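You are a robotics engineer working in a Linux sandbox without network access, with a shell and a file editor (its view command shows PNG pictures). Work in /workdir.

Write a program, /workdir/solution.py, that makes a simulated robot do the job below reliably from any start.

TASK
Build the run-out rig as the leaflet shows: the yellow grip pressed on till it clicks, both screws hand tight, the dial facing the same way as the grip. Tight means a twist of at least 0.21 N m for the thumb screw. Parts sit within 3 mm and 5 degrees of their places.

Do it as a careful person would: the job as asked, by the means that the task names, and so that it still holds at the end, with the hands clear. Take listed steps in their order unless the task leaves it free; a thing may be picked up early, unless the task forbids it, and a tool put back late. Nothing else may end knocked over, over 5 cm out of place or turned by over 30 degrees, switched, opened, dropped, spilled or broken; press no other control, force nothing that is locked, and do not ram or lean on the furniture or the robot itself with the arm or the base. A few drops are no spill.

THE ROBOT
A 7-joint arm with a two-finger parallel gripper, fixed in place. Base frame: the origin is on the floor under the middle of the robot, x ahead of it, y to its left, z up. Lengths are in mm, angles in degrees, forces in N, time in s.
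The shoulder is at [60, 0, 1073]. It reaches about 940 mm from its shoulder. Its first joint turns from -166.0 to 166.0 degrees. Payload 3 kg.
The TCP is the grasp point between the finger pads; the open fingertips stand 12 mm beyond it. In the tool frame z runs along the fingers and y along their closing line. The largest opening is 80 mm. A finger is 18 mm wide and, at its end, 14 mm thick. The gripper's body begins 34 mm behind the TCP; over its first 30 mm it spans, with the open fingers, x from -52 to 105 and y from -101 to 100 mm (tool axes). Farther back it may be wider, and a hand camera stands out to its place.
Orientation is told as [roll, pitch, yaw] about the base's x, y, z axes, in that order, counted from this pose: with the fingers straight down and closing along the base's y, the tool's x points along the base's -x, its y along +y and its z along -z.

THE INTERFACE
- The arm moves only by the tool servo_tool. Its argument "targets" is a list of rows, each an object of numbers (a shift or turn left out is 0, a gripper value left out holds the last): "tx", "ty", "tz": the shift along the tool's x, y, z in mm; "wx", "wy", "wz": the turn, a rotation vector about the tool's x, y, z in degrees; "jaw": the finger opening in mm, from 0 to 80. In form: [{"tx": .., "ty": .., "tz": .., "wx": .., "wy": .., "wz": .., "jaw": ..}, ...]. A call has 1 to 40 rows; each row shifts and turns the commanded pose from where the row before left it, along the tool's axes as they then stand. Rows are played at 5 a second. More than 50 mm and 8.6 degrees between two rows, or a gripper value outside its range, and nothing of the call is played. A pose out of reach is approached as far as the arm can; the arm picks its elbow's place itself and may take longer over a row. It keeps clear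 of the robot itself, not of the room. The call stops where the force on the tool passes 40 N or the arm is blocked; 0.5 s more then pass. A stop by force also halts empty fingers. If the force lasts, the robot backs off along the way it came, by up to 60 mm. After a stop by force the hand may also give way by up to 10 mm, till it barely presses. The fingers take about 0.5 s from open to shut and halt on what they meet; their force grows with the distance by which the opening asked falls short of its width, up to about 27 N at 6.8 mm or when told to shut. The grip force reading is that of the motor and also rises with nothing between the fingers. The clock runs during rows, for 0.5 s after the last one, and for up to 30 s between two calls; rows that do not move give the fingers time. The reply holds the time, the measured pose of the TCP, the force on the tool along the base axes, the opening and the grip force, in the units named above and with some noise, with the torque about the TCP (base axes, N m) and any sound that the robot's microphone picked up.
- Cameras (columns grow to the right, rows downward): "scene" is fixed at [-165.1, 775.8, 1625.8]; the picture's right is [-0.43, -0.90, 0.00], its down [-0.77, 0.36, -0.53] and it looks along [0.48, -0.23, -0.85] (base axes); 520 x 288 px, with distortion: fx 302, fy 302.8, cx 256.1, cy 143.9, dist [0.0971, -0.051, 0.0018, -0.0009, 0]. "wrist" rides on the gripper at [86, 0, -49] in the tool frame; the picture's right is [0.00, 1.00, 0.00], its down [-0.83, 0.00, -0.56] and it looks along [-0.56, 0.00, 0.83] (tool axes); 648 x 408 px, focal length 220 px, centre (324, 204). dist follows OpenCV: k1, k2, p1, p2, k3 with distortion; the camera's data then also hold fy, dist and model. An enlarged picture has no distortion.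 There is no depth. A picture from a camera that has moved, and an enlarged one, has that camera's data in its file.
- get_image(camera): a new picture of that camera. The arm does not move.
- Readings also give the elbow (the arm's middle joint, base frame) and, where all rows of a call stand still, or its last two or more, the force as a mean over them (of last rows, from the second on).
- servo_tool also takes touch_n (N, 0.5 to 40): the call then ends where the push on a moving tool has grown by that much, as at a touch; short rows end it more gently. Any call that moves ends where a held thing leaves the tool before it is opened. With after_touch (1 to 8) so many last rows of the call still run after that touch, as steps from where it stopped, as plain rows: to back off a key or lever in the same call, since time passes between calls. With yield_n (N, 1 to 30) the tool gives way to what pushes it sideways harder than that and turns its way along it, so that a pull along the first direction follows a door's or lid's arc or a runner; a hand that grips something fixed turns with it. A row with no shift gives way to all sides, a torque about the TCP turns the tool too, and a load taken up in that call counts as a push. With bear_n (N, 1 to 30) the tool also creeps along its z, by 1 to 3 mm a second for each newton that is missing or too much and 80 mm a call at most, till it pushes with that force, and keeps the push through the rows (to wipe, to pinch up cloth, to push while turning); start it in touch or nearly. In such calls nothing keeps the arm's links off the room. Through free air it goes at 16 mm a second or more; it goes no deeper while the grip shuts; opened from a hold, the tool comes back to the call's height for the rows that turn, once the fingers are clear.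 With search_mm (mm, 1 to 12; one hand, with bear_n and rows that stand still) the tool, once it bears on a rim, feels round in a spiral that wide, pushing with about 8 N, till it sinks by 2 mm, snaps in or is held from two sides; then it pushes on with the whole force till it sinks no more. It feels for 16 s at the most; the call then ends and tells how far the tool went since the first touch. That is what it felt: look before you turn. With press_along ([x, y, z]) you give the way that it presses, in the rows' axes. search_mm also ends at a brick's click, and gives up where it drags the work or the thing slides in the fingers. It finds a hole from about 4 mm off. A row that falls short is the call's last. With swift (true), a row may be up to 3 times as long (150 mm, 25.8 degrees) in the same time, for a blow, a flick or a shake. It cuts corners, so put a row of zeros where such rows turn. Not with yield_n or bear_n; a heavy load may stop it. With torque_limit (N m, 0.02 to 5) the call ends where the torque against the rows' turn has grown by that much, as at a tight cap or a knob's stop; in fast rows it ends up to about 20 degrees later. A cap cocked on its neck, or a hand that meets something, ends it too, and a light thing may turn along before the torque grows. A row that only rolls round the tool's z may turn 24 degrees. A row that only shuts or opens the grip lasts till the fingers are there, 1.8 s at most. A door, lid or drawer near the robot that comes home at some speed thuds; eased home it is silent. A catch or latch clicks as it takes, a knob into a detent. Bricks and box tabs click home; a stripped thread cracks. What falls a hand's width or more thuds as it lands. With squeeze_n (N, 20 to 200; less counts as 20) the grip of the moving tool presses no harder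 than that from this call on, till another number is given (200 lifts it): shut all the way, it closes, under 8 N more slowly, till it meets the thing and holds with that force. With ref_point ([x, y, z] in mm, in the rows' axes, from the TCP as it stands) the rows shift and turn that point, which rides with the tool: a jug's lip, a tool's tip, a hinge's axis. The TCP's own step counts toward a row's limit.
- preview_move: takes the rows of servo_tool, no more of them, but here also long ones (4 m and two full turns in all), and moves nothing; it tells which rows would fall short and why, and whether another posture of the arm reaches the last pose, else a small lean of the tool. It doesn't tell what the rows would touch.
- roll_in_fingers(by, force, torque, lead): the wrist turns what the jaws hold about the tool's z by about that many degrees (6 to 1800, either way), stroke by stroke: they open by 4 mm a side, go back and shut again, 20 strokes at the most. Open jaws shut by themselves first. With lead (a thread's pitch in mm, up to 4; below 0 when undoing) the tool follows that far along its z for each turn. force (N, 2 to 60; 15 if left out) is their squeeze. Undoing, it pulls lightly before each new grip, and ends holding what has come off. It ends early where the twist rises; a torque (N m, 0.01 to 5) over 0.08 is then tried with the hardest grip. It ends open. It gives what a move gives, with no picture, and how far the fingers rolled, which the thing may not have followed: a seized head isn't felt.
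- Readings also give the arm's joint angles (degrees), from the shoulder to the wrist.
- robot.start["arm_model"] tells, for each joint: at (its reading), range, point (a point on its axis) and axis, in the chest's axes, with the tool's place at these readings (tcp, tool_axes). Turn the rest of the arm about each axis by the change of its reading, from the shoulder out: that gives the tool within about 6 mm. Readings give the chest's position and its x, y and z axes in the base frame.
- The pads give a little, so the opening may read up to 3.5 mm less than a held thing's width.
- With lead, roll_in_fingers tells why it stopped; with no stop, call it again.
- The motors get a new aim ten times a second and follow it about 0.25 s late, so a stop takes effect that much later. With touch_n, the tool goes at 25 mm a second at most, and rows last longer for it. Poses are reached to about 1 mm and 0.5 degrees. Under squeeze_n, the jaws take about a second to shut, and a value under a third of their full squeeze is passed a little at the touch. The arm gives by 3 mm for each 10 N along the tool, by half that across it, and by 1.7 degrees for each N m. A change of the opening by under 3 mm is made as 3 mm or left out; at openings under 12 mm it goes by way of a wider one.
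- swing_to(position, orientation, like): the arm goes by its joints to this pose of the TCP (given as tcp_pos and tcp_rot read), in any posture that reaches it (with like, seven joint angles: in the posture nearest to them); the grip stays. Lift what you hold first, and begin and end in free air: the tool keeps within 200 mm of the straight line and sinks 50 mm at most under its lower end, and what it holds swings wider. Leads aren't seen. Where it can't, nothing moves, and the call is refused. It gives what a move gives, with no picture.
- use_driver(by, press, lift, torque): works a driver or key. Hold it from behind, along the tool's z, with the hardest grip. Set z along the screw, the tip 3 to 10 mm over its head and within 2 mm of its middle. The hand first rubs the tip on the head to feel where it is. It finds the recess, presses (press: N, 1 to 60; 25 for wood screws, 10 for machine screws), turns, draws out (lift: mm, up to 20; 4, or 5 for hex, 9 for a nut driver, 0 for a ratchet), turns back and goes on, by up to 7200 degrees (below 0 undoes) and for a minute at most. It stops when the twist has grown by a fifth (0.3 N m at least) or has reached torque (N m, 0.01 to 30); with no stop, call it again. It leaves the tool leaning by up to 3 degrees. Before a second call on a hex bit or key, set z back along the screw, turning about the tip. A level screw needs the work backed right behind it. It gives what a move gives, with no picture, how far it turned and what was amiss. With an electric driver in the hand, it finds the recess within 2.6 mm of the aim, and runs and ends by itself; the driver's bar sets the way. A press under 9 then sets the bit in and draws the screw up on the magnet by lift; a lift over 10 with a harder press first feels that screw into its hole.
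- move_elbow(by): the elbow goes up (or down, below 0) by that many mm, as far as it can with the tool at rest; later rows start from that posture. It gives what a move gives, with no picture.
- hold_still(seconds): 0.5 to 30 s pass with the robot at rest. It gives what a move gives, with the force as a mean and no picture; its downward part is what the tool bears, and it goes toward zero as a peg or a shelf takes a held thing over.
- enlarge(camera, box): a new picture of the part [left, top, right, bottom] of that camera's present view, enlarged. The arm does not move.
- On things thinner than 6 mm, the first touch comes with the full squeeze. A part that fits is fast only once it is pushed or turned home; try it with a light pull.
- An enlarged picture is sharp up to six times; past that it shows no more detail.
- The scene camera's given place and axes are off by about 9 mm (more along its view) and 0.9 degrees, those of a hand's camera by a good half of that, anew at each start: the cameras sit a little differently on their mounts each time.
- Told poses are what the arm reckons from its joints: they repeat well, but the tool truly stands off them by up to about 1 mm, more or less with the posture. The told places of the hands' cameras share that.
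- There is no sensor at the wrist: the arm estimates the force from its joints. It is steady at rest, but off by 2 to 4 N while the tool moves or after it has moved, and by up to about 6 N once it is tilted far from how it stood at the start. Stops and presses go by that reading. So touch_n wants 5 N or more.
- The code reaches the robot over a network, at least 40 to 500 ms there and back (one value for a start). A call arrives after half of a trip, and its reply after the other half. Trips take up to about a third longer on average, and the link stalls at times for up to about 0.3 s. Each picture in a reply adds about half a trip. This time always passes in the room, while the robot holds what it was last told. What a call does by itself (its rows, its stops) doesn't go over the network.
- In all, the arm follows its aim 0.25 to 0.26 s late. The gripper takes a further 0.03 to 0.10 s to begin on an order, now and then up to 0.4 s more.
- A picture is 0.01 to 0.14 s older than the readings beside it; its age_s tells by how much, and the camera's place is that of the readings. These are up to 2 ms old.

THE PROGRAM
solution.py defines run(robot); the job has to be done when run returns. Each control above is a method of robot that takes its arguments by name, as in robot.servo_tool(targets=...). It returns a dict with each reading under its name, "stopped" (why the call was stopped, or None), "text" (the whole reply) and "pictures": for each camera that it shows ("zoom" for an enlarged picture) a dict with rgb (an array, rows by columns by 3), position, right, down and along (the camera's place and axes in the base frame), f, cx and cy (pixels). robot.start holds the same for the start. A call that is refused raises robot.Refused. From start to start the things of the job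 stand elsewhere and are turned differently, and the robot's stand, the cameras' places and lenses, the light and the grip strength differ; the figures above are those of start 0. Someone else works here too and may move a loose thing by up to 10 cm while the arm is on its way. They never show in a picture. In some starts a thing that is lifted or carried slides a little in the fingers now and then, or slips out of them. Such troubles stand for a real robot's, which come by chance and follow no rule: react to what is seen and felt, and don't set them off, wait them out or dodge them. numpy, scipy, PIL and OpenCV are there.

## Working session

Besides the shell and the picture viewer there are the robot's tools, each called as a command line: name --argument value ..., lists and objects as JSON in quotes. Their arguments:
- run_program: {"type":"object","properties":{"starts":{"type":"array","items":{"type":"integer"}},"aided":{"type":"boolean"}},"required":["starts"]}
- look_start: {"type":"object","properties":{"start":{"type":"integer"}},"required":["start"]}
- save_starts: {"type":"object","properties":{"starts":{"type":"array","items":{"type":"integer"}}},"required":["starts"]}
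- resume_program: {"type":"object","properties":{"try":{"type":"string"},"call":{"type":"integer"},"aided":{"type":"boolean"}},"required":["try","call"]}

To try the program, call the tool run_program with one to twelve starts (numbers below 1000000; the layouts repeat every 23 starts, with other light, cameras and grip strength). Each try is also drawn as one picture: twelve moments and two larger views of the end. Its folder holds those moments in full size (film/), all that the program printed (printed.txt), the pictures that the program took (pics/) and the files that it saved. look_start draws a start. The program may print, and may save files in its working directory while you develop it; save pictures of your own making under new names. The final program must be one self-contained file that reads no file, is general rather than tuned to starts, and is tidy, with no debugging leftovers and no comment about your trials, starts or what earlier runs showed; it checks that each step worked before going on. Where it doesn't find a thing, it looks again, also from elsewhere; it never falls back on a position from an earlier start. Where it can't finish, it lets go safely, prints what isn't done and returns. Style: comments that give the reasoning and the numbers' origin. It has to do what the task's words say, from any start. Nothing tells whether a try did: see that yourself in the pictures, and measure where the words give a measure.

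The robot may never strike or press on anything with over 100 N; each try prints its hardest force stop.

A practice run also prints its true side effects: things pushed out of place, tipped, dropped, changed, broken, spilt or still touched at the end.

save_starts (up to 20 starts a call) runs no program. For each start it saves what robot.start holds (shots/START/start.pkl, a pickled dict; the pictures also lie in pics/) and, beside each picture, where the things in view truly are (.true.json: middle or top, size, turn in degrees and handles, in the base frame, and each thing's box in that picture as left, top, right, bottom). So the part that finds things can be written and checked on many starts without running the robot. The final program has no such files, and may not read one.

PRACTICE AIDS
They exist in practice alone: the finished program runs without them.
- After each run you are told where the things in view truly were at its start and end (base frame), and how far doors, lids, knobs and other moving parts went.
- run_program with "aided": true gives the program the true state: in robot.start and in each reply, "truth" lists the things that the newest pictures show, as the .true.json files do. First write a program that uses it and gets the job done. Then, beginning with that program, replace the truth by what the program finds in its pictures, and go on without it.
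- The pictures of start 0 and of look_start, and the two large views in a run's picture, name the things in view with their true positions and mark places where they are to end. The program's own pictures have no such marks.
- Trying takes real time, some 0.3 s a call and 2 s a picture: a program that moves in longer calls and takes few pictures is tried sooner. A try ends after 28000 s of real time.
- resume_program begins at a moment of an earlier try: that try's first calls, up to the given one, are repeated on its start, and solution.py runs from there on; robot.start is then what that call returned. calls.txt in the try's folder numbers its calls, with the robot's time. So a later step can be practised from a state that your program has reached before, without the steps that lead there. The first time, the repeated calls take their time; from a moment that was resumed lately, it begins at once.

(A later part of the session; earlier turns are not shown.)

```bash
cd /workdir; cat src/a_geom.py src/b_shape.py src/c_parts.py
```

```text
"""Builds the run-out rig in the leaflet's order.

Every part is found with the wrist camera by fitting its edge model to pictures, is
measured again in the fingers, and is checked in its seat before the next one is fetched.
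Poses are 4x4 matrices in the robot's base frame; lengths are in mm, angles in degrees.
"""
import itertools
from collections import Counter
from contextlib import contextmanager, suppress
from functools import cached_property, partial

import cv2
import numpy as np
from scipy.optimize import least_squares
from scipy.spatial.transform import Rotation

X, Y, Z = np.eye(3)


# ---------------------------------------------------------------- geometry

def unit(v):
    v = np.asarray(v, float)
    return v / np.maximum(np.linalg.norm(v, axis=-1, keepdims=True), 1e-9)


def shift(x=0.0, y=0.0, z=0.0):
    T = np.eye(4)
    T[:3, 3] = x, y, z
    return T


def turn(axis, degrees):
    T = np.eye(4)
    T[:3, :3] = cv2.Rodrigues(np.radians(degrees) * np.asarray(axis, float))[0]
    return T


def frame(x, y, z, origin=(0, 0, 0)):
    T = np.eye(4)
    T[:3] = np.stack([x, y, z, origin], 1)
    return T


def inv(T):
    out = np.eye(4)
    out[:3, :3] = T[:3, :3].T
    out[:3, 3] = -T[:3, :3].T @ T[:3, 3]
    return out


def carry(T, points):
    return np.asarray(points, float) @ T[:3, :3].T + T[:3, 3]


def carry_all(poses, points):
    """The points as each pose carries them."""
    rows = poses[:, :3].reshape(-1, 4).astype(np.float32) @ np.c_[points, np.ones(len(points))].T.astype(np.float32)
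    return rows.reshape(len(poses), 3, len(points)).transpose(0, 2, 1)


def rotvec(T):
    return Rotation.from_matrix(T[:3, :3]).as_rotvec(degrees=True)


def from_six(d):
    """The pose that is shifted by d[:3] and turned by the rotation vector d[3:]."""
    return shift(*d[:3]) @ turn(d[3:], 1.0)


def to_six(T):
    return np.r_[T[:3, 3], rotvec(T)]


def near(A, B, mm, degrees):
    d = to_six(inv(A) @ B)
    return np.linalg.norm(d[:3]) < mm and np.linalg.norm(d[3:]) < degrees


def about(point, T):
    """The motion T, carried out about a point instead of the origin."""
    return shift(*point) @ T @ shift(*-np.asarray(point, float))


def angle(a, b):
    return np.degrees(np.arccos(np.clip(unit(a) @ unit(b), -1, 1)))


def heading(v):
    return np.degrees(np.arctan2(v[1], v[0]))


def swing_onto(a, b):
    """The least turn that lays direction a on direction b."""
    axis = np.cross(a, b)
    if np.linalg.norm(axis) < 1e-9:
        axis = np.cross(a, X if abs(a[0]) < 0.9 else Y)
    return turn(unit(axis), angle(a, b))


def between(A, B, s):
    """The pose a fraction s of the straight way from A to B."""
    T = A @ turn(rotvec(inv(A) @ B), s)
    T[:3, 3] = (1 - s) * A[:3, 3] + s * B[:3, 3]
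    return T


# ---------------------------------------------------------------- part models

class Shape:
    """A rigid thing: sharp edges and round outlines to fit, convex solids to hide and to hit."""

    def __init__(self, name):
        self.name = name
        self.points, self.tangents = np.zeros((0, 3)), np.zeros((0, 3))
        self.bulges = np.zeros((0, 3))      # from a rounded edge's core line out to its crest
        self.faces = np.zeros((0, 3))       # for a hole's rim, the normal of the face that it is in
        self.rods = []      # (middle of one end, middle of the other, radius)
        self.solids = []    # (outward normals, offsets, corners)

    def _add(self, points, tangents, at, bulge=(0, 0, 0), face=(0, 0, 0)):
        self.points = np.vstack([self.points, carry(at, points)])
        self.tangents = np.vstack([self.tangents, tangents @ at[:3, :3].T])
        self.bulges = np.vstack([self.bulges, np.tile(at[:3, :3] @ bulge, (len(points), 1))])
        self.faces = np.vstack([self.faces, np.tile(at[:3, :3] @ face, (len(points), 1))])

    def line(self, a, b, at=np.eye(4), gap=1.5, bulge=(0, 0, 0)):
        a, b = np.array(a, float), np.array(b, float)
        n = max(2, int(np.linalg.norm(b - a) / gap))
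        s = (np.arange(n)[:, None] + 1) / (n + 1)
        self._add(a + s * (b - a), np.tile(unit(b - a), (n, 1)), at, bulge)
        return self

    def ring(self, radius, z, at=np.eye(4), gap=1.5, face=(0, 0, 0)):
        a = np.linspace(0, 2 * np.pi, max(12, int(2 * np.pi * radius / gap)), endpoint=False)
        c, s = np.cos(a), np.sin(a)
        self._add(np.c_[radius * c, radius * s, z + 0 * a], np.c_[-s, c, 0 * a], at, face=face)
        return self

    def hole(self, radius, z, at=np.eye(4), gap=1.5):
        """The rim of a hole, which doesn't show in a face that is seen nearly edge-on."""
        return self.ring(radius, z, at, gap, Z)

    def contains(self, points, margin):
        """Which points lie inside the shape grown by a margin."""
        return np.any([(points @ n.T < o + margin).all(1) for n, o, _ in self.solids], 0)

    def solid(self, outline, z0, z1, at=np.eye(4)):
        """A convex prism over an anticlockwise outline."""
        p = np.array(outline, float)
        side = unit((np.roll(p, -1, 0) - p) @ [[0, -1], [1, 0]])
        normals = np.vstack([np.c_[side, 0 * side[:, 0]], -Z, Z]) @ at[:3, :3].T
        offsets = np.r_[(side * p).sum(1), -z0, z1] + normals @ at[:3, 3]
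        corners = np.vstack([np.c_[p, np.full(len(p), z)] for z in (z0, z1)])
        self.solids.append((normals, offsets, carry(at, corners)))
        return self

    def wire(self, outline, z0, z1, at=np.eye(4), gap=1.5):
        """The edges of a prism."""
        for a, b in zip(outline, outline[1:] + outline[:1]):
            self.line((*a, z0), (*b, z0), at, gap).line((*a, z1), (*b, z1), at, gap)
            self.line((*a, z0), (*a, z1), at, gap)
        return self

    def block(self, xs, ys, zs, at=np.eye(4)):
        """A box that hides and collides but has no edges to fit."""
        (x0, x1), (y0, y1) = sorted(xs), sorted(ys)
        return self.solid([(x1, y1), (x0, y1), (x0, y0), (x1, y0)], *zs, at)

    def box(self, x, y, z0, z1, rounding, gap=1.5):
        """A box about the z axis, with rounded edges."""
        core = np.array([x, y, z1 - z0]) / 2 - rounding
        for k in range(3):
            for signs in itertools.product((1, -1), repeat=2):
                out, along = np.insert(signs, k, 0), np.eye(3)[k]
                self.line((out - along) * core, (out + along) * core, shift(z=(z0 + z1) / 2), gap,
                          rounding * unit(out))
        return self.block((-x / 2, x / 2), (-y / 2, y / 2), (z0, z1))

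    def rod(self, radius, z0, z1, at=np.eye(4), rims=(0, 0), gap=1.5):
        """A cylinder; rims gives each end's chamfer, or None where no edge shows."""
        a = np.linspace(0, 2 * np.pi, 16, endpoint=False)
        lo, hi = (0 if c is None else c for c in rims)
        self.solid(radius * np.c_[np.cos(a), np.sin(a)], z0, z1, at)
        self.rods.append((carry(at, Z * (z0 + lo)), carry(at, Z * (z1 - hi)), radius))
        for chamfer, z, inward in ((rims[0], z0, 1), (rims[1], z1, -1)):
            if chamfer is not None:
                self.ring(radius, z + inward * chamfer, at, gap)
            if chamfer:
                self.ring(radius - chamfer, z, at, gap)
        return self

    @cached_property
    def corners(self):
        return np.vstack([s[2] for s in self.solids])

    @cached_property
    def middle(self):
        return (self.corners.min(0) + self.corners.max(0)) / 2

    @cached_property
    def radius(self):
        return np.linalg.norm(self.corners - self.middle, axis=1).max()

    @cached_property
    def core(self):
        """The middle of the bulkiest solid."""
        return max((s[2] for s in self.solids), key=lambda c: np.ptp(c, axis=0).prod()).mean(0)

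    def skin(self, gap):
        """Points on the solids' surfaces, about gap mm apart."""
        out = []
        for _, _, corners in self.solids:
            low, high = np.split(corners, 2)
            counts = np.ceil(np.linalg.norm(np.roll(low, -1, 0) - low, axis=1) / gap).astype(int)
            rim = np.vstack([np.linspace(a, b, n, endpoint=False) for a, b, n in zip(low, np.roll(low, -1, 0), counts)])
            rise, middle = high[0] - low[0], low.mean(0)
            out += [rim + s * rise for s in np.linspace(0, 1, int(np.ceil(np.linalg.norm(rise) / gap)) + 1)]
            for s in np.arange(0, 1, gap / np.linalg.norm(rim - middle, axis=1).min()):
                out += [middle + s * (rim - middle) + end for end in (0, rise)]
        points = np.vstack(out)
        return points[np.unique(np.round(points / (0.5 * gap)), axis=0, return_index=True)[1]]

    def hides(self, points, eye, grow):
        """Which points are out of sight from eye (both in this shape's frame)."""
        hidden = np.zeros(len(points), bool)
        ray = unit(points - eye)
        if not (np.linalg.norm(np.cross(ray, self.middle - eye), axis=1) < self.radius + 1).any():
            return hidden
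        for normals, offsets, _ in self.solids:
            depth = offsets + grow - points @ normals.T
            rate = (eye - points) @ normals.T
            rate[np.abs(rate) < 1e-9] = 1e-9
            t = depth / rate
            enter = np.where(rate < 0, t, 0).max(1)
            leave = np.where(rate > 0, t, 1).min(1)
            hidden |= enter < leave
        return hidden

    def edges_from(self, eye):
        """Points and tangents of the edges and outlines seen from eye (in this shape's frame)."""
        # A rounded edge shows at its crest, unless it forms the outline: then at its side.
        rounding = np.linalg.norm(self.bulges, axis=1, keepdims=True)
        side = unit(np.cross(self.tangents, eye - self.points))
        lean = (side * unit(self.bulges)).sum(1, keepdims=True)
        shown = np.where(np.abs(lean) > 0.7, rounding * side * np.sign(lean), self.bulges)
        plain = np.abs((self.faces * unit(eye - self.points)).sum(1)) >= 0.2 * self.faces.any(1)
        points, tangents = [(self.points + shown)[plain]], [self.tangents[plain]]
        for a, b, radius in self.rods:
            axis = unit(b - a)
            out = (eye - a) - axis * ((eye - a) @ axis)
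            k = radius / max(np.linalg.norm(out), 1e-6)
            if k < 0.9:
                n = max(2, int(np.linalg.norm(b - a) / 1.5))
                along = a + (np.arange(n)[:, None] + 1) / (n + 1) * (b - a)
                for sign in (1, -1):
                    touch = k * unit(out) + sign * np.sqrt(1 - k * k) * np.cross(axis, unit(out))
                    points.append(along + radius * touch)
                    tangents.append(np.tile(axis, (n, 1)))
        points, tangents = np.vstack(points), np.vstack(tangents)
        seen = ~self.hides(points, eye, -0.25 - 0.3 * rounding.max(initial=0))
        return points[seen], tangents[seen]


# ---------------------------------------------------------------- the kit

# Sizes were measured in calibrated close-ups of the parts.
TABLE = 740.0
PLATE = 20.0                    # top of the base plate above the table
POST_X, POST_Y = 55.0, -5.0     # the pillars' counterbores; the rig's front is the base's -y
VEE_Y, STOP_Y = (31.0, -41.0), 61.0
BAR_HOLE = -75.0                # along the white block
BAR_IN_BLOCK = shift(BAR_HOLE, 0, 4)
FACING_FRONT = frame(X, Z, -Y)  # lays a part's z axis along -y
SPARE = 1.0                     # penalty of a hold that serves to move a part but not to fit it


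class Kind(Shape):
    """A sort of part.

    It looks the same after a turn by `period` degrees about its z axis (0: round). rests are
    the ways it can lie on a level surface, the usual one first. holds are the places for the
    fingers: (middle of the touch, closing line, width, penalty).
    """

    def __init__(self, name, colour, period):
        super().__init__(name)
        self.colour, self.period, self.rests, self.holds = colour, period, [], []

    @cached_property
    def bulk(self):
        """Forty points spread through the part, drawn in from its surface."""
        points = np.random.default_rng(0).uniform(self.corners.min(0), self.corners.max(0), (20000, 3))
        return points[self.contains(points, -1)][:40]

    @cached_property
    def hull(self):
        return self.skin(4)

    @cached_property
    def grasps(self):
        """Tool poses in the part's frame, with their widths and penalties."""
        out = []
        for point, line, width, penalty in self.holds:
            ahead = unit(np.cross(line, X if line is Y else Y))
            # Of a round part's two mirrored grasps one is the other, spun by half a turn.
            sides = (1,) if not self.period and line is not Z else (1, -1)
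            for tilt, side in itertools.product(range(0, 360, 9), sides):
                z = carry(turn(line, tilt), ahead)
                tool = frame(np.cross(side * line, z), side * line, z, point)
                # Nearer the fingertips and their corners the hold is weaker, but they clear what the part rests on.
                for dx, dz, weak in ((0, 0, 0), (0, 3.5, 0.13), (0, 6, 0.4), (4, 3.5, 0.33), (-4, 3.5, 0.33),
                                     (6, 7, SPARE + 2), (-6, 7, SPARE + 2)):
                    out.append((tool @ shift(-dx, 0, -dz), width, penalty + weak))
        return tuple(np.array(a) for a in zip(*out))

    def twins(self, T, step=15):
        """The poses in which the part looks as it does at T; of a lying round part, the first has its y level."""
        if not self.period and abs(T[2, 2]) < 0.9:
            T = T @ turn(Z, heading(T[2, :3]))
        return np.array([T @ turn(Z, a) for a in range(0, 360, self.period or step)])

    def lies(self, *turns):
        for T in turns:
            x, y, _ = carry(T, self.middle)
            self.rests.append(shift(-x, -y, -carry(T, self.corners)[:, 2].min()) @ T)
        return self

    def held(self, line, width, penalty, *points):
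        self.holds += [(np.array(p, float), line, width, penalty) for p in points]
        return self


def make_base():
    kind = Kind("base", "slate", 360).box(150, 150, 2, PLATE, 1, gap=3).block((-70, 70), (-70, 70), (0, 2))
    for x in (-POST_X, POST_X):
        kind.ring(10.2, PLATE, shift(x, POST_Y)).ring(9.2, PLATE - 0.3, shift(x, POST_Y))
    for (x, y), side in itertools.product([(12, VEE_Y[0]), (12, VEE_Y[1]), (8, STOP_Y)], (1, -1)):
        kind.rod(3, PLATE, 29, shift(side * x, y), rims=(0, 1.3))
    return kind.lies(UP)


def make_holder(name, colour, height, holes):
    kind = Kind(name, colour, 360).box(200, 56, 0, height, 1, gap=2)
    for x, radius in holes:
        kind.ring(radius, height, shift(x))
    return kind.held(Y, 56, 0, *((x, 0, height - 10) for x in (0, -35, 35))).lies(UP)


def make_leaflet():
    board = shift(y=-96.5, z=2) @ turn(X, 60)
    kind = Kind("leaflet", "white", 360).block((-210, 210), (0, 302), (-3, 0), board)
    corners = [(-210, 0, 0), (210, 0, 0), (210, 302, 0), (-210, 302, 0)]
    for a, b in zip(corners, corners[1:] + corners[:1]):
        kind.line(a, b, board, gap=5)
    kind.core = carry(board, (0, 20, 0))    # often only its foot is in view
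    return kind.block((-210, 210), (-92, 96.5), (0, 2)).lies(UP)


def make_vee():
    kind = Kind("vee block", "steel", 180)
    kind.wire([(-20, 0), (20, 0), (20, 33), (15, 33), (0, 18), (-15, 33), (-20, 33)], -11, 11, FACING_FRONT)
    for half in (UP, turn(Z, 180)):
        kind.solid([(0, 0), (20, 0), (20, 33), (15, 33), (0, 18)], -11, 11, half @ FACING_FRONT)
        kind.hole(3.6, 0, half @ shift(12))
    kind.held(X, 40, 0, (0, 0, 19)).held(Y, 22, 0.3, (0, 0, 14)).held(X, 40, SPARE, (0, 5, 26), (0, 5, 7))
    kind.held(Z, 33, SPARE + 2, (16, 0, 16.5), (16, 4, 16.5), (16, -4, 16.5))
    return kind.lies(UP, turn(X, 90), turn(Y, 90), OVER)


def make_stop():
    kind = Kind("end stop", "red", 180).box(30, 16, 0, 38, 1)
    for x in (-8, 8):       # only the holes tell which way up it is, so they are sampled closely
        kind.hole(3.6, 0, shift(x), gap=0.6)
    kind.held(X, 30, 0, (0, 0, 24)).held(Y, 16, 0.3, (0, 0, 24))
    kind.held(X, 30, SPARE, (0, 3, 31), (0, 3, 7)).held(Y, 16, SPARE, (8, 0, 31), (8, 0, 7))
    kind.held(Z, 38, SPARE + 1, (0, 0, 19), (8, 0, 19))
    return kind.lies(UP, turn(X, 90), turn(Y, 90), OVER)


def make_bar():
    kind = Kind("test bar", "steel", 0).rod(6, 0, 134, rims=(0.8, 0.5)).rod(4, 134, 148, rims=(None, 1.2))
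    kind.held(Y, 12, 0, (0, 0, 64)).held(Y, 12, 0.3, (0, 0, 72), (0, 0, 54))
    kind.held(Y, 12, SPARE, (0, 0, 32), (0, 0, 105)).held(Y, 12, SPARE + 1, (0, 0, 10), (0, 0, 126))
    return kind.lies(turn(Y, 90))


def make_grip():
    kind = Kind("grip", "yellow", 0).rod(15.2, 0, 18, rims=(1.2, 1.2)).hole(4.5, 0, gap=0.5)
    kind.held(Y, 30, 0, (0, 0, 9)).held(Y, 30, 0.2, (0, 0, 13)).held(Z, 18, SPARE + 1, (0, 0, 9))
    return kind.lies(UP, OVER, turn(Y, 90))


def make_pillar():
    kind = Kind("pillar", "blue", 0).rod(9, 0, 52, rims=(1, 0.5)).rod(6, 52, 59, rims=(0, 1)).ring(3.8, 59)
    kind.held(Y, 18, 0, (0, 0, 40)).held(Y, 18, SPARE, (0, 0, 8), (0, 0, 24)).held(Z, 59, SPARE, (0, 0, 29.5))
    return kind.lies(UP, turn(Y, 90), OVER)


def make_bridge():
    kind = Kind("bridge", "black", 180).box(140, 26, 0, 12, 0.8, gap=2)
    for (x, radius), z in itertools.product([(-POST_X, 7.1), (0, 8.1), (POST_X, 7.1)], (0, 12)):
        kind.ring(radius, z, shift(x))
    kind.held(Y, 26, 0, (0, 0, 8)).held(Y, 26, 0.8, (22, 0, 8), (-22, 0, 8)).held(Z, 12, 0.5, (20, 0, 6))
    return kind.lies(UP, turn(X, 90))


def make_screw():
    kind = Kind("thumb screw", "steel", 0).rod(2.9, 0, 69, rims=(1.2, 0)).ring(2.9, 15).rod(9.45, 69, 77)
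    kind.rod(13.9, 77, 90, rims=(0, 1.5))
    kind.held(Y, 28, 0, (0, 0, 83.5)).held(Y, 6, SPARE, (0, 0, 55)).held(Z, 21, SPARE, (9, 0, 79.5), (-9, 0, 79.5))
    return kind.lies(turn(Y, 81.8), OVER)


def make_bush():
    kind = Kind("bush", "brass", 0).rod(7, 0, 11, rims=(0.8, 0)).rod(11, 11, 23, rims=(0.8, 0.8))
    kind.ring(5.7, 23).ring(4.1, 22.4).ring(4.1, 0)
    kind.held(Y, 22, 0, (0, 0, 18)).held(Y, 14, SPARE, (0, 0, 3)).held(Z, 23, SPARE + 1, (0, 0, 11.5))
    return kind.lies(UP, OVER, turn(Y, 90))


def make_dial():
    body = shift(z=71) @ FACING_FRONT
    kind = Kind("dial", "white", 360).rod(2, 0, 14, rims=(0.8, None)).rod(4, 14, 37, rims=(0.8, 0))
    kind.rod(7.5, 37, 46, rims=(0, None)).rod(4, 96, 106, rims=(None, 0.5))
    kind.rod(28, 4.5, 9.5, body, rims=(0, None)).ring(25.3, 10, body).rod(26.7, -10, 4.5, body, rims=(0, None))
    kind.held(X, 56, 0, (0, -4, 71)).held(X, 56, 0.6, (0, 1, 71)).held(Y, 20, 0.5, (0, 0, 80))
    for slant in (-50, -25, 25, 50):
        kind.held(carry(turn(Y, slant), X), 56, SPARE, (0, -4, 71))
    return kind.lies(turn(X, -90), turn(X, 90))


UP, OVER = np.eye(4), turn(X, 180)
BASE, LEAFLET = make_base(), make_leaflet()
WHITE_BLOCK = make_holder("white block", "white", 30, [(BAR_HOLE, 7), (-20, 10), (30, 10), (78, 8)])
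BLACK_BLOCK = make_holder("black block", "black", 42, [(-75, 4), (-10, 4), (65, 5)])
HOLDERS = WHITE_BLOCK, BLACK_BLOCK
FIXTURES = LEAFLET, BASE, *HOLDERS
VEE, STOP, BAR, GRIP, PILLAR = make_vee(), make_stop(), make_bar(), make_grip(), make_pillar()
BRIDGE, SCREW, BUSH, DIAL = make_bridge(), make_screw(), make_bush(), make_dial()
```

```bash
cd /workdir; cat src/g_plan.py src/h_arm.py
```

```text
# ---------------------------------------------------------------- choosing grasps

class Transfer:
    """One carry: the tool's pose in the part, the part's width there, its goal, and the opening to let go with."""

    def __init__(self, grasp, width, goal, release, final, cost):
        self.grasp, self.width, self.goal, self.release = grasp, width, goal, min(80.0, release)
        self.final, self.cost = final, cost


def levelled(tools):
    """The tool poses, with closing lines that slope by 17 to 40 degrees turned to a slope of 12."""
    line, out = tools[:, :3, 1], tools.copy()
    slope = np.degrees(np.arcsin(np.clip(line[:, 2:], -1, 1)))
    excess = np.where((np.abs(slope) > 17) & (np.abs(slope) < 40), slope - 12 * np.sign(slope), 0)
    out[:, :3, :3] = Rotation.from_rotvec(excess * unit(np.cross(Z, line)), degrees=True).as_matrix() @ tools[:, :3, :3]
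    return out


class Planner:
    """Finds the next carry of a part, by way of a free spot on the table if one grasp can't do."""

    REGRASP = 3.0       # what setting a part down and taking it anew costs, on the scale of Linkage.cost

    def __init__(self, linkage, scene):
        self.linkage, self.scene = linkage, scene

    def relief(self, thing, pose):
        return Relief([*self.scene.known(thing), Thing(thing.kind, pose)])

    def approaches(self, relief, tools, widths, askew):
        """Costs, finger gaps and tool poses for these grasps.

        A part that lies askew is met by fingers that are more level and open wider; they square it as they shut.
        """
        if not askew:
            return (*self.linkage.cost(relief, tools, widths), tools)
        tools, extras = levelled(tools), np.array([0, 4, 8])
        costs, gaps = np.transpose([self.linkage.cost(relief, tools, np.minimum(widths + 2 * extra, 70))
                                    for extra in extras], (1, 2, 0))
        best = np.arange(len(tools)), (costs + 0.1 * extras).argmin(1)
        return costs[best], (gaps + extras)[best], tools

    def options(self, thing, poses, run_up=None, askew=False):
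        """For each grasp: the least cost over these equivalent poses, that pose, and the finger gap."""
        grasps, widths, _ = thing.kind.grasps
        relief, widths = self.relief(thing, poses[0]), np.tile(widths, len(poses))
        costs, gaps, tools = self.approaches(relief, (poses[:, None] @ grasps).reshape(-1, 4, 4), widths, askew)
        if run_up is not None:
            ok = np.isfinite(costs)
            costs[ok] = np.maximum(costs[ok], self.linkage.cost(relief, shift(*run_up) @ tools[ok], widths[ok])[0])
        best = costs.reshape(len(poses), -1).argmin(0)
        pick = best * len(grasps) + np.arange(len(grasps))
        return costs[pick], poses[best], gaps[pick]

    def seatings(self, thing, seats, run_up):
        """The options at the part's seats, without the grasps that can't fit it."""
        kind = thing.kind
        grasps, _, penalties = kind.grasps
        each = [self.options(thing, kind.twins(seat), run_up) for seat, _ in seats]
        costs = np.array([cost + extra for (cost, _, _), (_, extra) in zip(each, seats)])
        best = costs.argmin(0), np.arange(len(grasps))
        cost = np.where(penalties < SPARE, costs[best], np.inf)
        way_in = np.array([seats[0][0]] + ([] if run_up is None else [shift(*run_up) @ seats[0][0]]))
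        if Relief(self.scene.loose(thing)).room(way_in, kind.hull, 3).min() < 3:
            cost += np.inf
        sight = np.degrees(np.arccos(unit((grasps @ CAMERA)[:, :3, 3])[:, 2]))
        if kind in (SCREW, DIAL):
            # The camera has to see the long tip past the head, yet not square from the side,
            # whence it can't tell how far off the tip is.
            cost += np.where(sight < 25, np.inf, np.clip(sight - 60, 0, None) / 15)
        if kind is GRIP:    # seen along its axis, it doesn't show how it is tilted
            cost += np.clip(np.abs(sight - 90) - 65, 0, None) / 8
        if kind is BAR:     # it shouldn't point straight at the camera
            cost += np.clip(30 - np.linalg.norm((grasps @ CAMERA)[:, :2, 3], axis=1), 0, None) / 10
        return cost, np.array([e[1] for e in each])[best], np.array([e[2] for e in each])[best]

    def free_spot(self, thing):
        """A place on the table that is easy to reach and far from everything else."""
        relief = Relief(self.scene.known(thing))
        free = cv2.distanceTransform((relief.height < TABLE + 1).astype(np.uint8), cv2.DIST_L2, 5)
        low, high = self.scene.outline.min(0), self.scene.outline.max(0)
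        spots = np.mgrid[low[0]:high[0]:10, low[1]:high[1]:10, TABLE:TABLE + 1].reshape(3, -1).T
        room = np.minimum(np.minimum(free[relief.cells(spots)], self.scene.inset(spots) + 10), 140)
        far = np.linalg.norm((spots - self.linkage.shoulder)[:, :2], axis=1)
        away = np.linalg.norm(spots - self.scene.base.middle, axis=1)
        return spots[(room - 0.3 * np.clip(np.abs(far - 570) - 70, 0, None) - 0.06 * away).argmax()]

    def stages(self, thing):
        """The ways to lay the part on a free spot, each as its equivalent poses."""
        kind, spot = thing.kind, self.free_spot(thing)
        places = [shift(*spot) @ turn(Z, heading(spot - self.linkage.shoulder))]
        if kind is BAR:     # slanting fingertips reach below it, so it is let go just over the table
            places = [shift(z=5) @ places[0]]
        if kind in (GRIP, BUSH, STOP, VEE):     # these are so low that the hand can turn them only on a raised place
            places += [block.pose @ shift(x, 0, height) for block in self.scene.known()
                       for holder, x, height in ((BLACK_BLOCK, -42, 42), (BLACK_BLOCK, 28, 42), (WHITE_BLOCK, -49, 30))
                       if block.kind is holder]
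        for place, rest in itertools.product(places, kind.rests):
            upright = abs(rest[2, 2]) > 0.99
            for yaw in [0] if upright and not kind.period else range(0, kind.period if upright else 360, 90):
                yield kind.twins(place @ turn(Z, yaw) @ rest, 45 if upright else 180)

    def transfer(self, thing, seats, run_up=None):
        """The first carry of the cheapest way to one of the seats, given as (pose, extra cost).

        With no seats, it is a carry to a free spot.
        """
        grasps, widths, penalties = thing.kind.grasps

        def link(a, b):
            return (a[0] + b[0] + penalties).min()

        start, goal = self.options(thing, thing.kind.twins(thing.pose), askew=thing.askew), None
        if np.isinf(start[0].min()):
            return None
        if seats:
            goal = self.seatings(thing, seats, run_up)
            ends, togo = [goal], [0.0]
            if link(start, goal) > start[0].min() + goal[0].min() + self.REGRASP + 0.5:
                stages = [self.options(thing, poses) for poses in self.stages(thing)]
                ends, togo = ends + stages, np.r_[0, np.full(len(stages), np.inf)]
                links = self.REGRASP + np.array([[link(stage, end) for end in ends] for stage in stages])
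                for _ in range(4):      # turning a low part over takes up to four changes of grasp
                    togo[1:] = (links + togo).min(1)
        else:
            ends = [self.options(thing, poses) for poses in self.stages(thing)]
            togo = [0.0] * len(ends)
        totals = [link(start, end) + rest for end, rest in zip(ends, togo)]
        if np.isinf(min(totals)):
            return None
        end = ends[np.argmin(totals)]
        k = (start[0] + end[0] + penalties).argmin()
        twin = inv(thing.pose) @ start[1][k]
        return Transfer(twin @ grasps[k], widths[k], end[1][k] @ inv(twin), widths[k] + 2 * end[2][k], end is goal,
                        min(totals))

    def hindrance(self, part, seats, run_up):
        """The carry that gets out of the way what keeps a part from being fitted, as (thing, transfer)."""
        scene, spots = self.scene, (part.middle, seats[0][0][:3, 3])

        def is_free():
            return self.transfer(part, seats, run_up) is not None

        neighbours = sorted(scene.loose(part), key=lambda t: min(map(t.distance, spots)))[:6]
        for k, other in enumerate(neighbours):
            gone = dict.fromkeys(t for t in neighbours[:k] if t.kind not in HOLDERS and t.kind is not BAR)
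            with scene.supposing(gone):
                if gone and is_free():
                    break
                with scene.supposing({other: None}):
                    if not is_free():
                        continue
            spot = min(spots, key=other.distance)
            riders = [] if other.kind in HOLDERS else scene.riders(other)
            for thing in riders or [other] + [t for t in scene.loose() if t.kind in HOLDERS and other in scene.riders(t)]:
                if thing.kind in HOLDERS:
                    thing, plan = self.make_way(thing, part, partial(self.nudge, thing, other, spot, gone, is_free))
                else:
                    plan = self.transfer(thing, [])
                if plan:
                    return thing, plan
        return None

    def make_way(self, block, part, nudge):
        """The nudge of a block, or else the carry of a neighbour that hems it in, as (thing, transfer)."""
        small = [t for t in self.scene.loose(part, *self.scene.riders(block)) if t.kind not in HOLDERS]
        small = sorted(small, key=lambda t: block.distance(t.middle))[:3]
        for k in range(len(small) + 1):
            with self.scene.supposing(dict.fromkeys(small[:k])):
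                plan = nudge()
            if plan:
                return (small[k - 1], self.transfer(small[k - 1], [])) if k else (block, plan)
        return block, None

    def nudge(self, block, offender, spot, gone, is_free):
        """A drag of a holder block that takes the offender (itself or a rider) far enough from a spot.

        A block has to end within 50 mm and 30 degrees of where it stood.
        """
        scene, (grasps, widths, penalties) = self.scene, block.kind.grasps
        train, block.home = [block, *scene.riders(block)], block.pose if block.home is None else block.home
        relief, skin = Relief(scene.known(*train)), block.kind.skin(6) + Z
        goals = [about(carry(block.home, block.kind.middle), shift(*carry(turn(Z, way), 45 * X)) @ turn(Z, yaw)) @ block.home
                 for way in range(0, 360, 30) for yaw in (0, -12, 12, -25, 25)]
        goals = [G for G in goals if not near(G, block.pose, 8, 6)
                 and relief.room(np.array([between(block.pose, G, s) for s in (0.5, 1)]), skin, 3).min() > 0]
        points = carry(inv(block.pose) @ offender.pose, offender.kind.bulk)
        goals.sort(key=lambda G: -np.linalg.norm(carry(G, points) - spot, axis=1).min())
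        start = self.options(block, block.pose[None])

        def dragged(G):
            return {t: G @ inv(block.pose) @ t.pose for t in train}

        # A drag that would do even if it fell somewhat short comes first.
        for share, goal in itertools.product((0.87, 1), goals[:10]):
            with scene.supposing(dragged(goal)):
                end = self.options(block, goal[None])
            costs = start[0] + end[0] + penalties
            k = costs.argmin()
            with scene.supposing({**dragged(between(block.home, goal, share)), **gone}):
                if np.isfinite(costs[k]) and is_free():
                    return Transfer(grasps[k], widths[k], goal, widths[k] + 2 * end[2][k], False, costs[k])
        return None

    def shove(self, thing):
        """A push with the shut fingers that slides a part to where they can take it, as (tool, shift); or None."""
        kind, others, best = thing.kind, Relief(self.scene.known(thing)), (np.inf, None)
        if np.isfinite(self.options(thing, kind.twins(thing.pose), askew=thing.askew)[0].min()):
            return None     # what is lacking is not a grasp
        relief, hull = self.relief(thing, thing.pose), carry(thing.pose, kind.hull)
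        middle, tips = carry(thing.pose, kind.bulk).mean(0), carry_all(np.array(finger_poses(UP, 0)), FINGER.corners)
        for bearing in range(0, 360, 15):
            way, tools = carry(turn(Z, bearing), X), []
            # A side of the fingertips meets the part low down, on the line through its middle.
            for yaw, tilt in itertools.product(range(0, 360, 90), (0, 20, -20, 40)):
                tool = turn(Z, bearing + yaw) @ turn(Y, tilt) @ TOOL_DOWN
                level = hull[:, 2].min() + 3.3 - carry(tool, tips)[..., 2].min()
                line = np.array([shift(*(*middle[:2], level) - back * way) @ tool for back in range(10, 110, 3)])
                clear = np.flatnonzero(finger_room(Relief([thing]), line, 5, 3) > 0)
                tools.append(line[clear[0] if len(clear) else -1])
            tools = np.array(tools)
            costs = self.linkage.cost(relief, tools, np.zeros(len(tools)))[0]
            for length in range(10, 130, 10):
                move = shift(*length * way)
                costs = np.maximum(costs, self.linkage.cost(others, move @ tools, np.zeros(len(tools)))[0])
                if (np.isinf(costs.min()) or others.room((move @ thing.pose)[None], kind.hull, 0)[0] < -2
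                        or self.scene.inset(middle + length * way) < 50):
                    break
                if length % 30 == 0 and costs.min() + length / 30 < best[0]:
                    cost = (self.options(thing, kind.twins(move @ thing.pose))[0] + kind.grasps[2]).min()
                    best = min(best, (costs.min() + length / 30 + cost, (tools[costs.argmin()], move)), key=lambda b: b[0])
        return best[1]

    def resting_place(self, thing, held, width):
        """A pose on a free spot in which to lay a part down just as it is held; None if there is none."""
        spot, best = self.free_spot(thing), (np.inf, None)
        relief = Relief(self.scene.known(thing))
        for rest in thing.kind.rests:
            poses = np.array([shift(*spot) @ turn(Z, yaw) @ T for yaw in range(0, 360, 20)
                              for T in thing.kind.twins(rest, 10)])
            costs = self.linkage.cost(relief, shift(z=3) @ poses @ inv(held), np.full(len(poses), width))[0]
            best = min(best, (costs.min(), poses[costs.argmin()]), key=lambda b: b[0])
        return best[1]

    def twist(self, thing, grasps, width, swing):
        """The best of the grasps from which the hand can swing over a range of angles about the part's z axis."""
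        turns = np.array([thing.pose @ turn(Z, a) for a in np.linspace(*swing, 1 + int(np.ceil(np.ptp(swing) / 12)))])
        poses = (turns @ np.array(grasps)[:, None]).reshape(-1, 4, 4)
        costs = self.linkage.cost(Relief(self.scene.known(thing)), poses, np.full(len(poses), width))[0]
        costs = costs.reshape(len(grasps), -1).max(1)
        q7 = self.linkage.inverse(poses)[0][:, 6].reshape(len(grasps), -1)
        costs[(np.abs(np.diff(q7)) > 90).any(1)] = np.inf       # it would pass the last joint's end
        return grasps[costs.argmin()] if np.isfinite(costs.min()) else None


# ---------------------------------------------------------------- moving and looking

class Setback(Exception):
    """A step went wrong in a way that a fresh look and another attempt may mend."""


class Load:
    """A thing in the fingers: its pose in the tool frame and the opening that it was gripped at."""

    def __init__(self, thing, pose, width):
        self.thing, self.kind, self.pose, self.width = thing, thing.kind, pose, width


class Arm:
    """The robot's controls in terms of poses."""

    def __init__(self, robot):
        self.robot, self.linkage = robot, Linkage(robot.start)
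        self.mount_fix, self.load = np.eye(4), None
        self.read(robot.start)

    def read(self, reply, aims=()):
        """Takes in a reply; gives the reason if the call was stopped.

        Rows count from the commanded pose, which the tool lags behind. It is the one of aims
        that is nearest to the tool, unless the tool has left them all.
        """
        self.reply, self.width = reply, reply["width"]
        self.joints, self.force = np.array(reply["joint angles"], float), np.array(reply["force"], float)
        self.pose = shift(*reply["tcp_pos"])
        self.pose[:3, :3] = Rotation.from_euler("xyz", reply["tcp_rot"], degrees=True).as_matrix() @ TOOL_DOWN[:3, :3]
        self.aim = min(aims, key=lambda T: np.linalg.norm((T - self.pose)[:3, 3]), default=self.pose)
        if not near(self.aim, self.pose, 5 + 0.7 * np.linalg.norm(self.force), 2.5):
            self.aim = self.pose
        if self.load:
            thing = self.load.thing
            thing.last = carry(self.pose @ self.load.pose, thing.kind.middle)
            if self.width < 2:
                self.load = None
                raise Setback(f"the {thing.kind.name} has slipped out of the fingers")
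        return reply["stopped"]

    def move(self, *poses, step=45.0, rest=0, **options):
        """Goes straight from pose to pose at step mm a row; gives the reason if it was stopped."""
        path = [self.aim]
        for pose in poses:
            first, d = path[-1], to_six(inv(path[-1]) @ pose)
            n = int(max(np.linalg.norm(d[:3]) / step, np.linalg.norm(d[3:]) / min(8, 1 + step / 3))) + 1
            path += [between(first, pose, (k + 1) / n) for k in range(n)]
        path += [path[-1]] * rest
        for k in range(0, len(path) - 1, 40):
            legs = list(zip(path[k:k + 40], path[k + 1:k + 41]))
            rows = [dict(zip(("tx", "ty", "tz", "wx", "wy", "wz"), to_six(inv(a) @ b).tolist())) for a, b in legs]
            reply = self.robot.servo_tool(targets=rows, **options)
            if reply["stopped"]:
                return self.read(reply, [between(a, b, s) for a, b in legs for s in np.linspace(0, 1, 16)])
            self.read(reply, [legs[-1][1]])
        return None

    def home_in(self, goal, way, marks, tip=(0, 0, 0)):
        """Nears the goal along a direction, halting at each of the marks (mm short of it).

        The joints stick, so the tool lags by up to 2 mm. That changes little along a straight
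        line, and is steered out at a tip in the tool frame. Gives the pose to aim for from here on.
        """
        aim, pushes = goal, []
        for mark in marks:
            stopped = self.move(shift(*-mark * way) @ aim, step=8, touch_n=10)
            pushes.append(-self.force @ way)
            if stopped or pushes[-1] > pushes[0] + 9:
                raise Setback("the hand has met something")
            aim = shift(*0.6 * (carry(goal, tip) - mark * way - carry(self.pose, tip))) @ aim
        return aim

    def rise(self, height, step=12):
        return self.move(shift(z=height) @ self.aim, step=step)

    def jaws(self, width):
        self.read(self.robot.servo_tool(targets=[{"jaw": float(np.clip(width, 0, 80))}]), [self.aim])

    def polar(self, T, q7):
        """A pose as reach, bearing, height, lean (two numbers) and spin, unwound as the last joint is."""
        out = T[:3, 3] - self.linkage.shoulder
        local = turn(Z, -heading(out)) @ T
        lean = swing_onto(-Z, local[:3, 2])
        spin = heading((inv(lean @ TOOL_DOWN) @ local)[:3, 0])
        return np.r_[np.hypot(*out[:2]), heading(out), T[2, 3], rotvec(lean)[:2], q7 + (spin - q7 + 180) % 360 - 180]

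    def unpolar(self, p):
        return (shift(*self.linkage.shoulder[:2]) @ turn(Z, p[1]) @ shift(p[0], 0, p[2]) @ turn((p[3], p[4], 0), 1.0)
                @ TOOL_DOWN @ turn(Z, p[5]))

    def route(self, goal, q7, relief):
        """A way to the goal: straight up, round the shoulder high enough over everything, straight down."""
        first, last = self.polar(self.aim, self.joints[6]), self.polar(goal, q7)
        span = np.abs(last - first) * (1, np.radians(max(first[0], last[0])), 1, 5.5, 5.5, 5.5)
        s = np.linspace(0, 1, int(np.linalg.norm(span) / 40) + 3)[:, None]
        skin = [HAND_SKIN, *(carry(T, FINGER_SKIN) for T in finger_poses(np.eye(4), self.width))]
        skin = np.vstack(skin + ([carry(self.load.pose, self.load.kind.skin(6))] if self.load else []))
        routes = []
        for inward in (0, 70, 140, 220, 300):
            track = first + s * (last - first)
            track[:, 0] -= np.minimum(inward * np.sin(np.pi * s[:, 0]) ** 0.7, np.maximum(track[:, 0] - 330, 0))
            poses = np.array([self.unpolar(p) for p in track])
            # The rows cut corners and a load may hang askew, hence 25 mm all round.
            need = np.maximum(25 - relief.room(poses, skin, 25), 0)
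            need = np.maximum(need, 30 - self.linkage.arm_room(relief, self.linkage.inverse(poses)[0]))
            need = np.max([need, np.r_[need[1:], 0], np.r_[0, need[:-1]]], 0)
            need[[0, -1]] = np.minimum(need[[0, -1]], 150)
            poses[:, 2, 3] += np.minimum(np.maximum.accumulate(need), np.maximum.accumulate(need[::-1])[::-1])
            beyond = np.isinf(self.linkage.inverse(poses)[1]).sum()
            routes.append((300 * beyond + need.max() + 0.5 * inward, poses))
            if not beyond and need.max() < 60:
                break
        return min(routes, key=lambda r: r[0])[1]

    def travel(self, goal, relief, slack=8):
        """Goes through free air to within slack mm of a pose, in the posture that was planned for it."""
        (q,), _ = self.linkage.inverse(goal[None])
        for attempt in range(2):
            stopped = self.move(*self.route(goal, q[6], relief), goal)
            if not stopped:
                break
            if self.load or attempt:
                raise Setback(f"stopped on the way ({stopped})")
        # The arm picks its elbow's place itself and may wind up till it falls short. A swing by
        # the joints undoes that, but needs headroom.
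        headroom = np.clip(TABLE + 330 - goal[2, 3], 0, 130)
        if not near(goal, self.pose, 8, 3) or np.abs(self.joints - q).max() > (80 if headroom else 30):
            if headroom:
                self.rise(headroom, step=30)
            self.swing(shift(z=headroom) @ goal)
            if headroom:
                self.move(goal, step=30, touch_n=15)
        if not near(self.aim, self.pose, 2, 0.5):       # stops leave the commanded pose a little uncertain
            self.aim = self.pose
        if not near(goal, self.pose, slack, slack / 2):
            raise Setback("the arm falls short of its goal")

    def swing(self, goal):
        """Goes by the joints to a pose, if the robot finds a way."""
        angles = Rotation.from_matrix((goal @ TOOL_DOWN)[:3, :3]).as_euler("xyz", degrees=True)
        like = self.linkage.inverse(goal[None])[0][0]
        with suppress(self.robot.Refused):
            reply = self.robot.swing_to(position=goal[:3, 3].tolist(), orientation=angles.tolist(), like=like.tolist())
            self.read(reply, [goal])

    def picture(self, box):
        """An enlarged picture of a part of the wrist camera's view."""
        picture = self.robot.enlarge(camera="wrist", box=[int(round(b)) for b in box])["pictures"]["zoom"]
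        view = View(picture, self.mount_fix, [(PALM, self.pose), *((FINGER, T) for T in finger_poses(self.pose, self.width))])
        view.told[:3, 3] = self.pose[:3, 3] + view.told[:3, :3] @ -inv(CAMERA)[:3, 3]
        view.pose, view.tool = view.told @ self.mount_fix, self.pose
        return view

    def close_up(self, points, margin=12.0):
        """The most enlarged picture that holds these points, with a margin in mm."""
        p = carry(inv(self.pose @ CAMERA @ self.mount_fix), points)
        depth = np.maximum(p[:, 2:], 30)
        low, high = (((p[:, :2] + side * margin) / depth * 220 + FRAME / 2) for side in (-1, 1))
        low, high = np.clip(low.min(0), 0, FRAME), np.clip(high.max(0), 0, FRAME)
        half = FRAME / 2 * np.clip(((high - low) / FRAME).max(), 1 / 5, 1)
        middle = np.clip((low + high) / 2, half, FRAME - half)
        return self.picture([*(middle - half), *(middle + half)])
```

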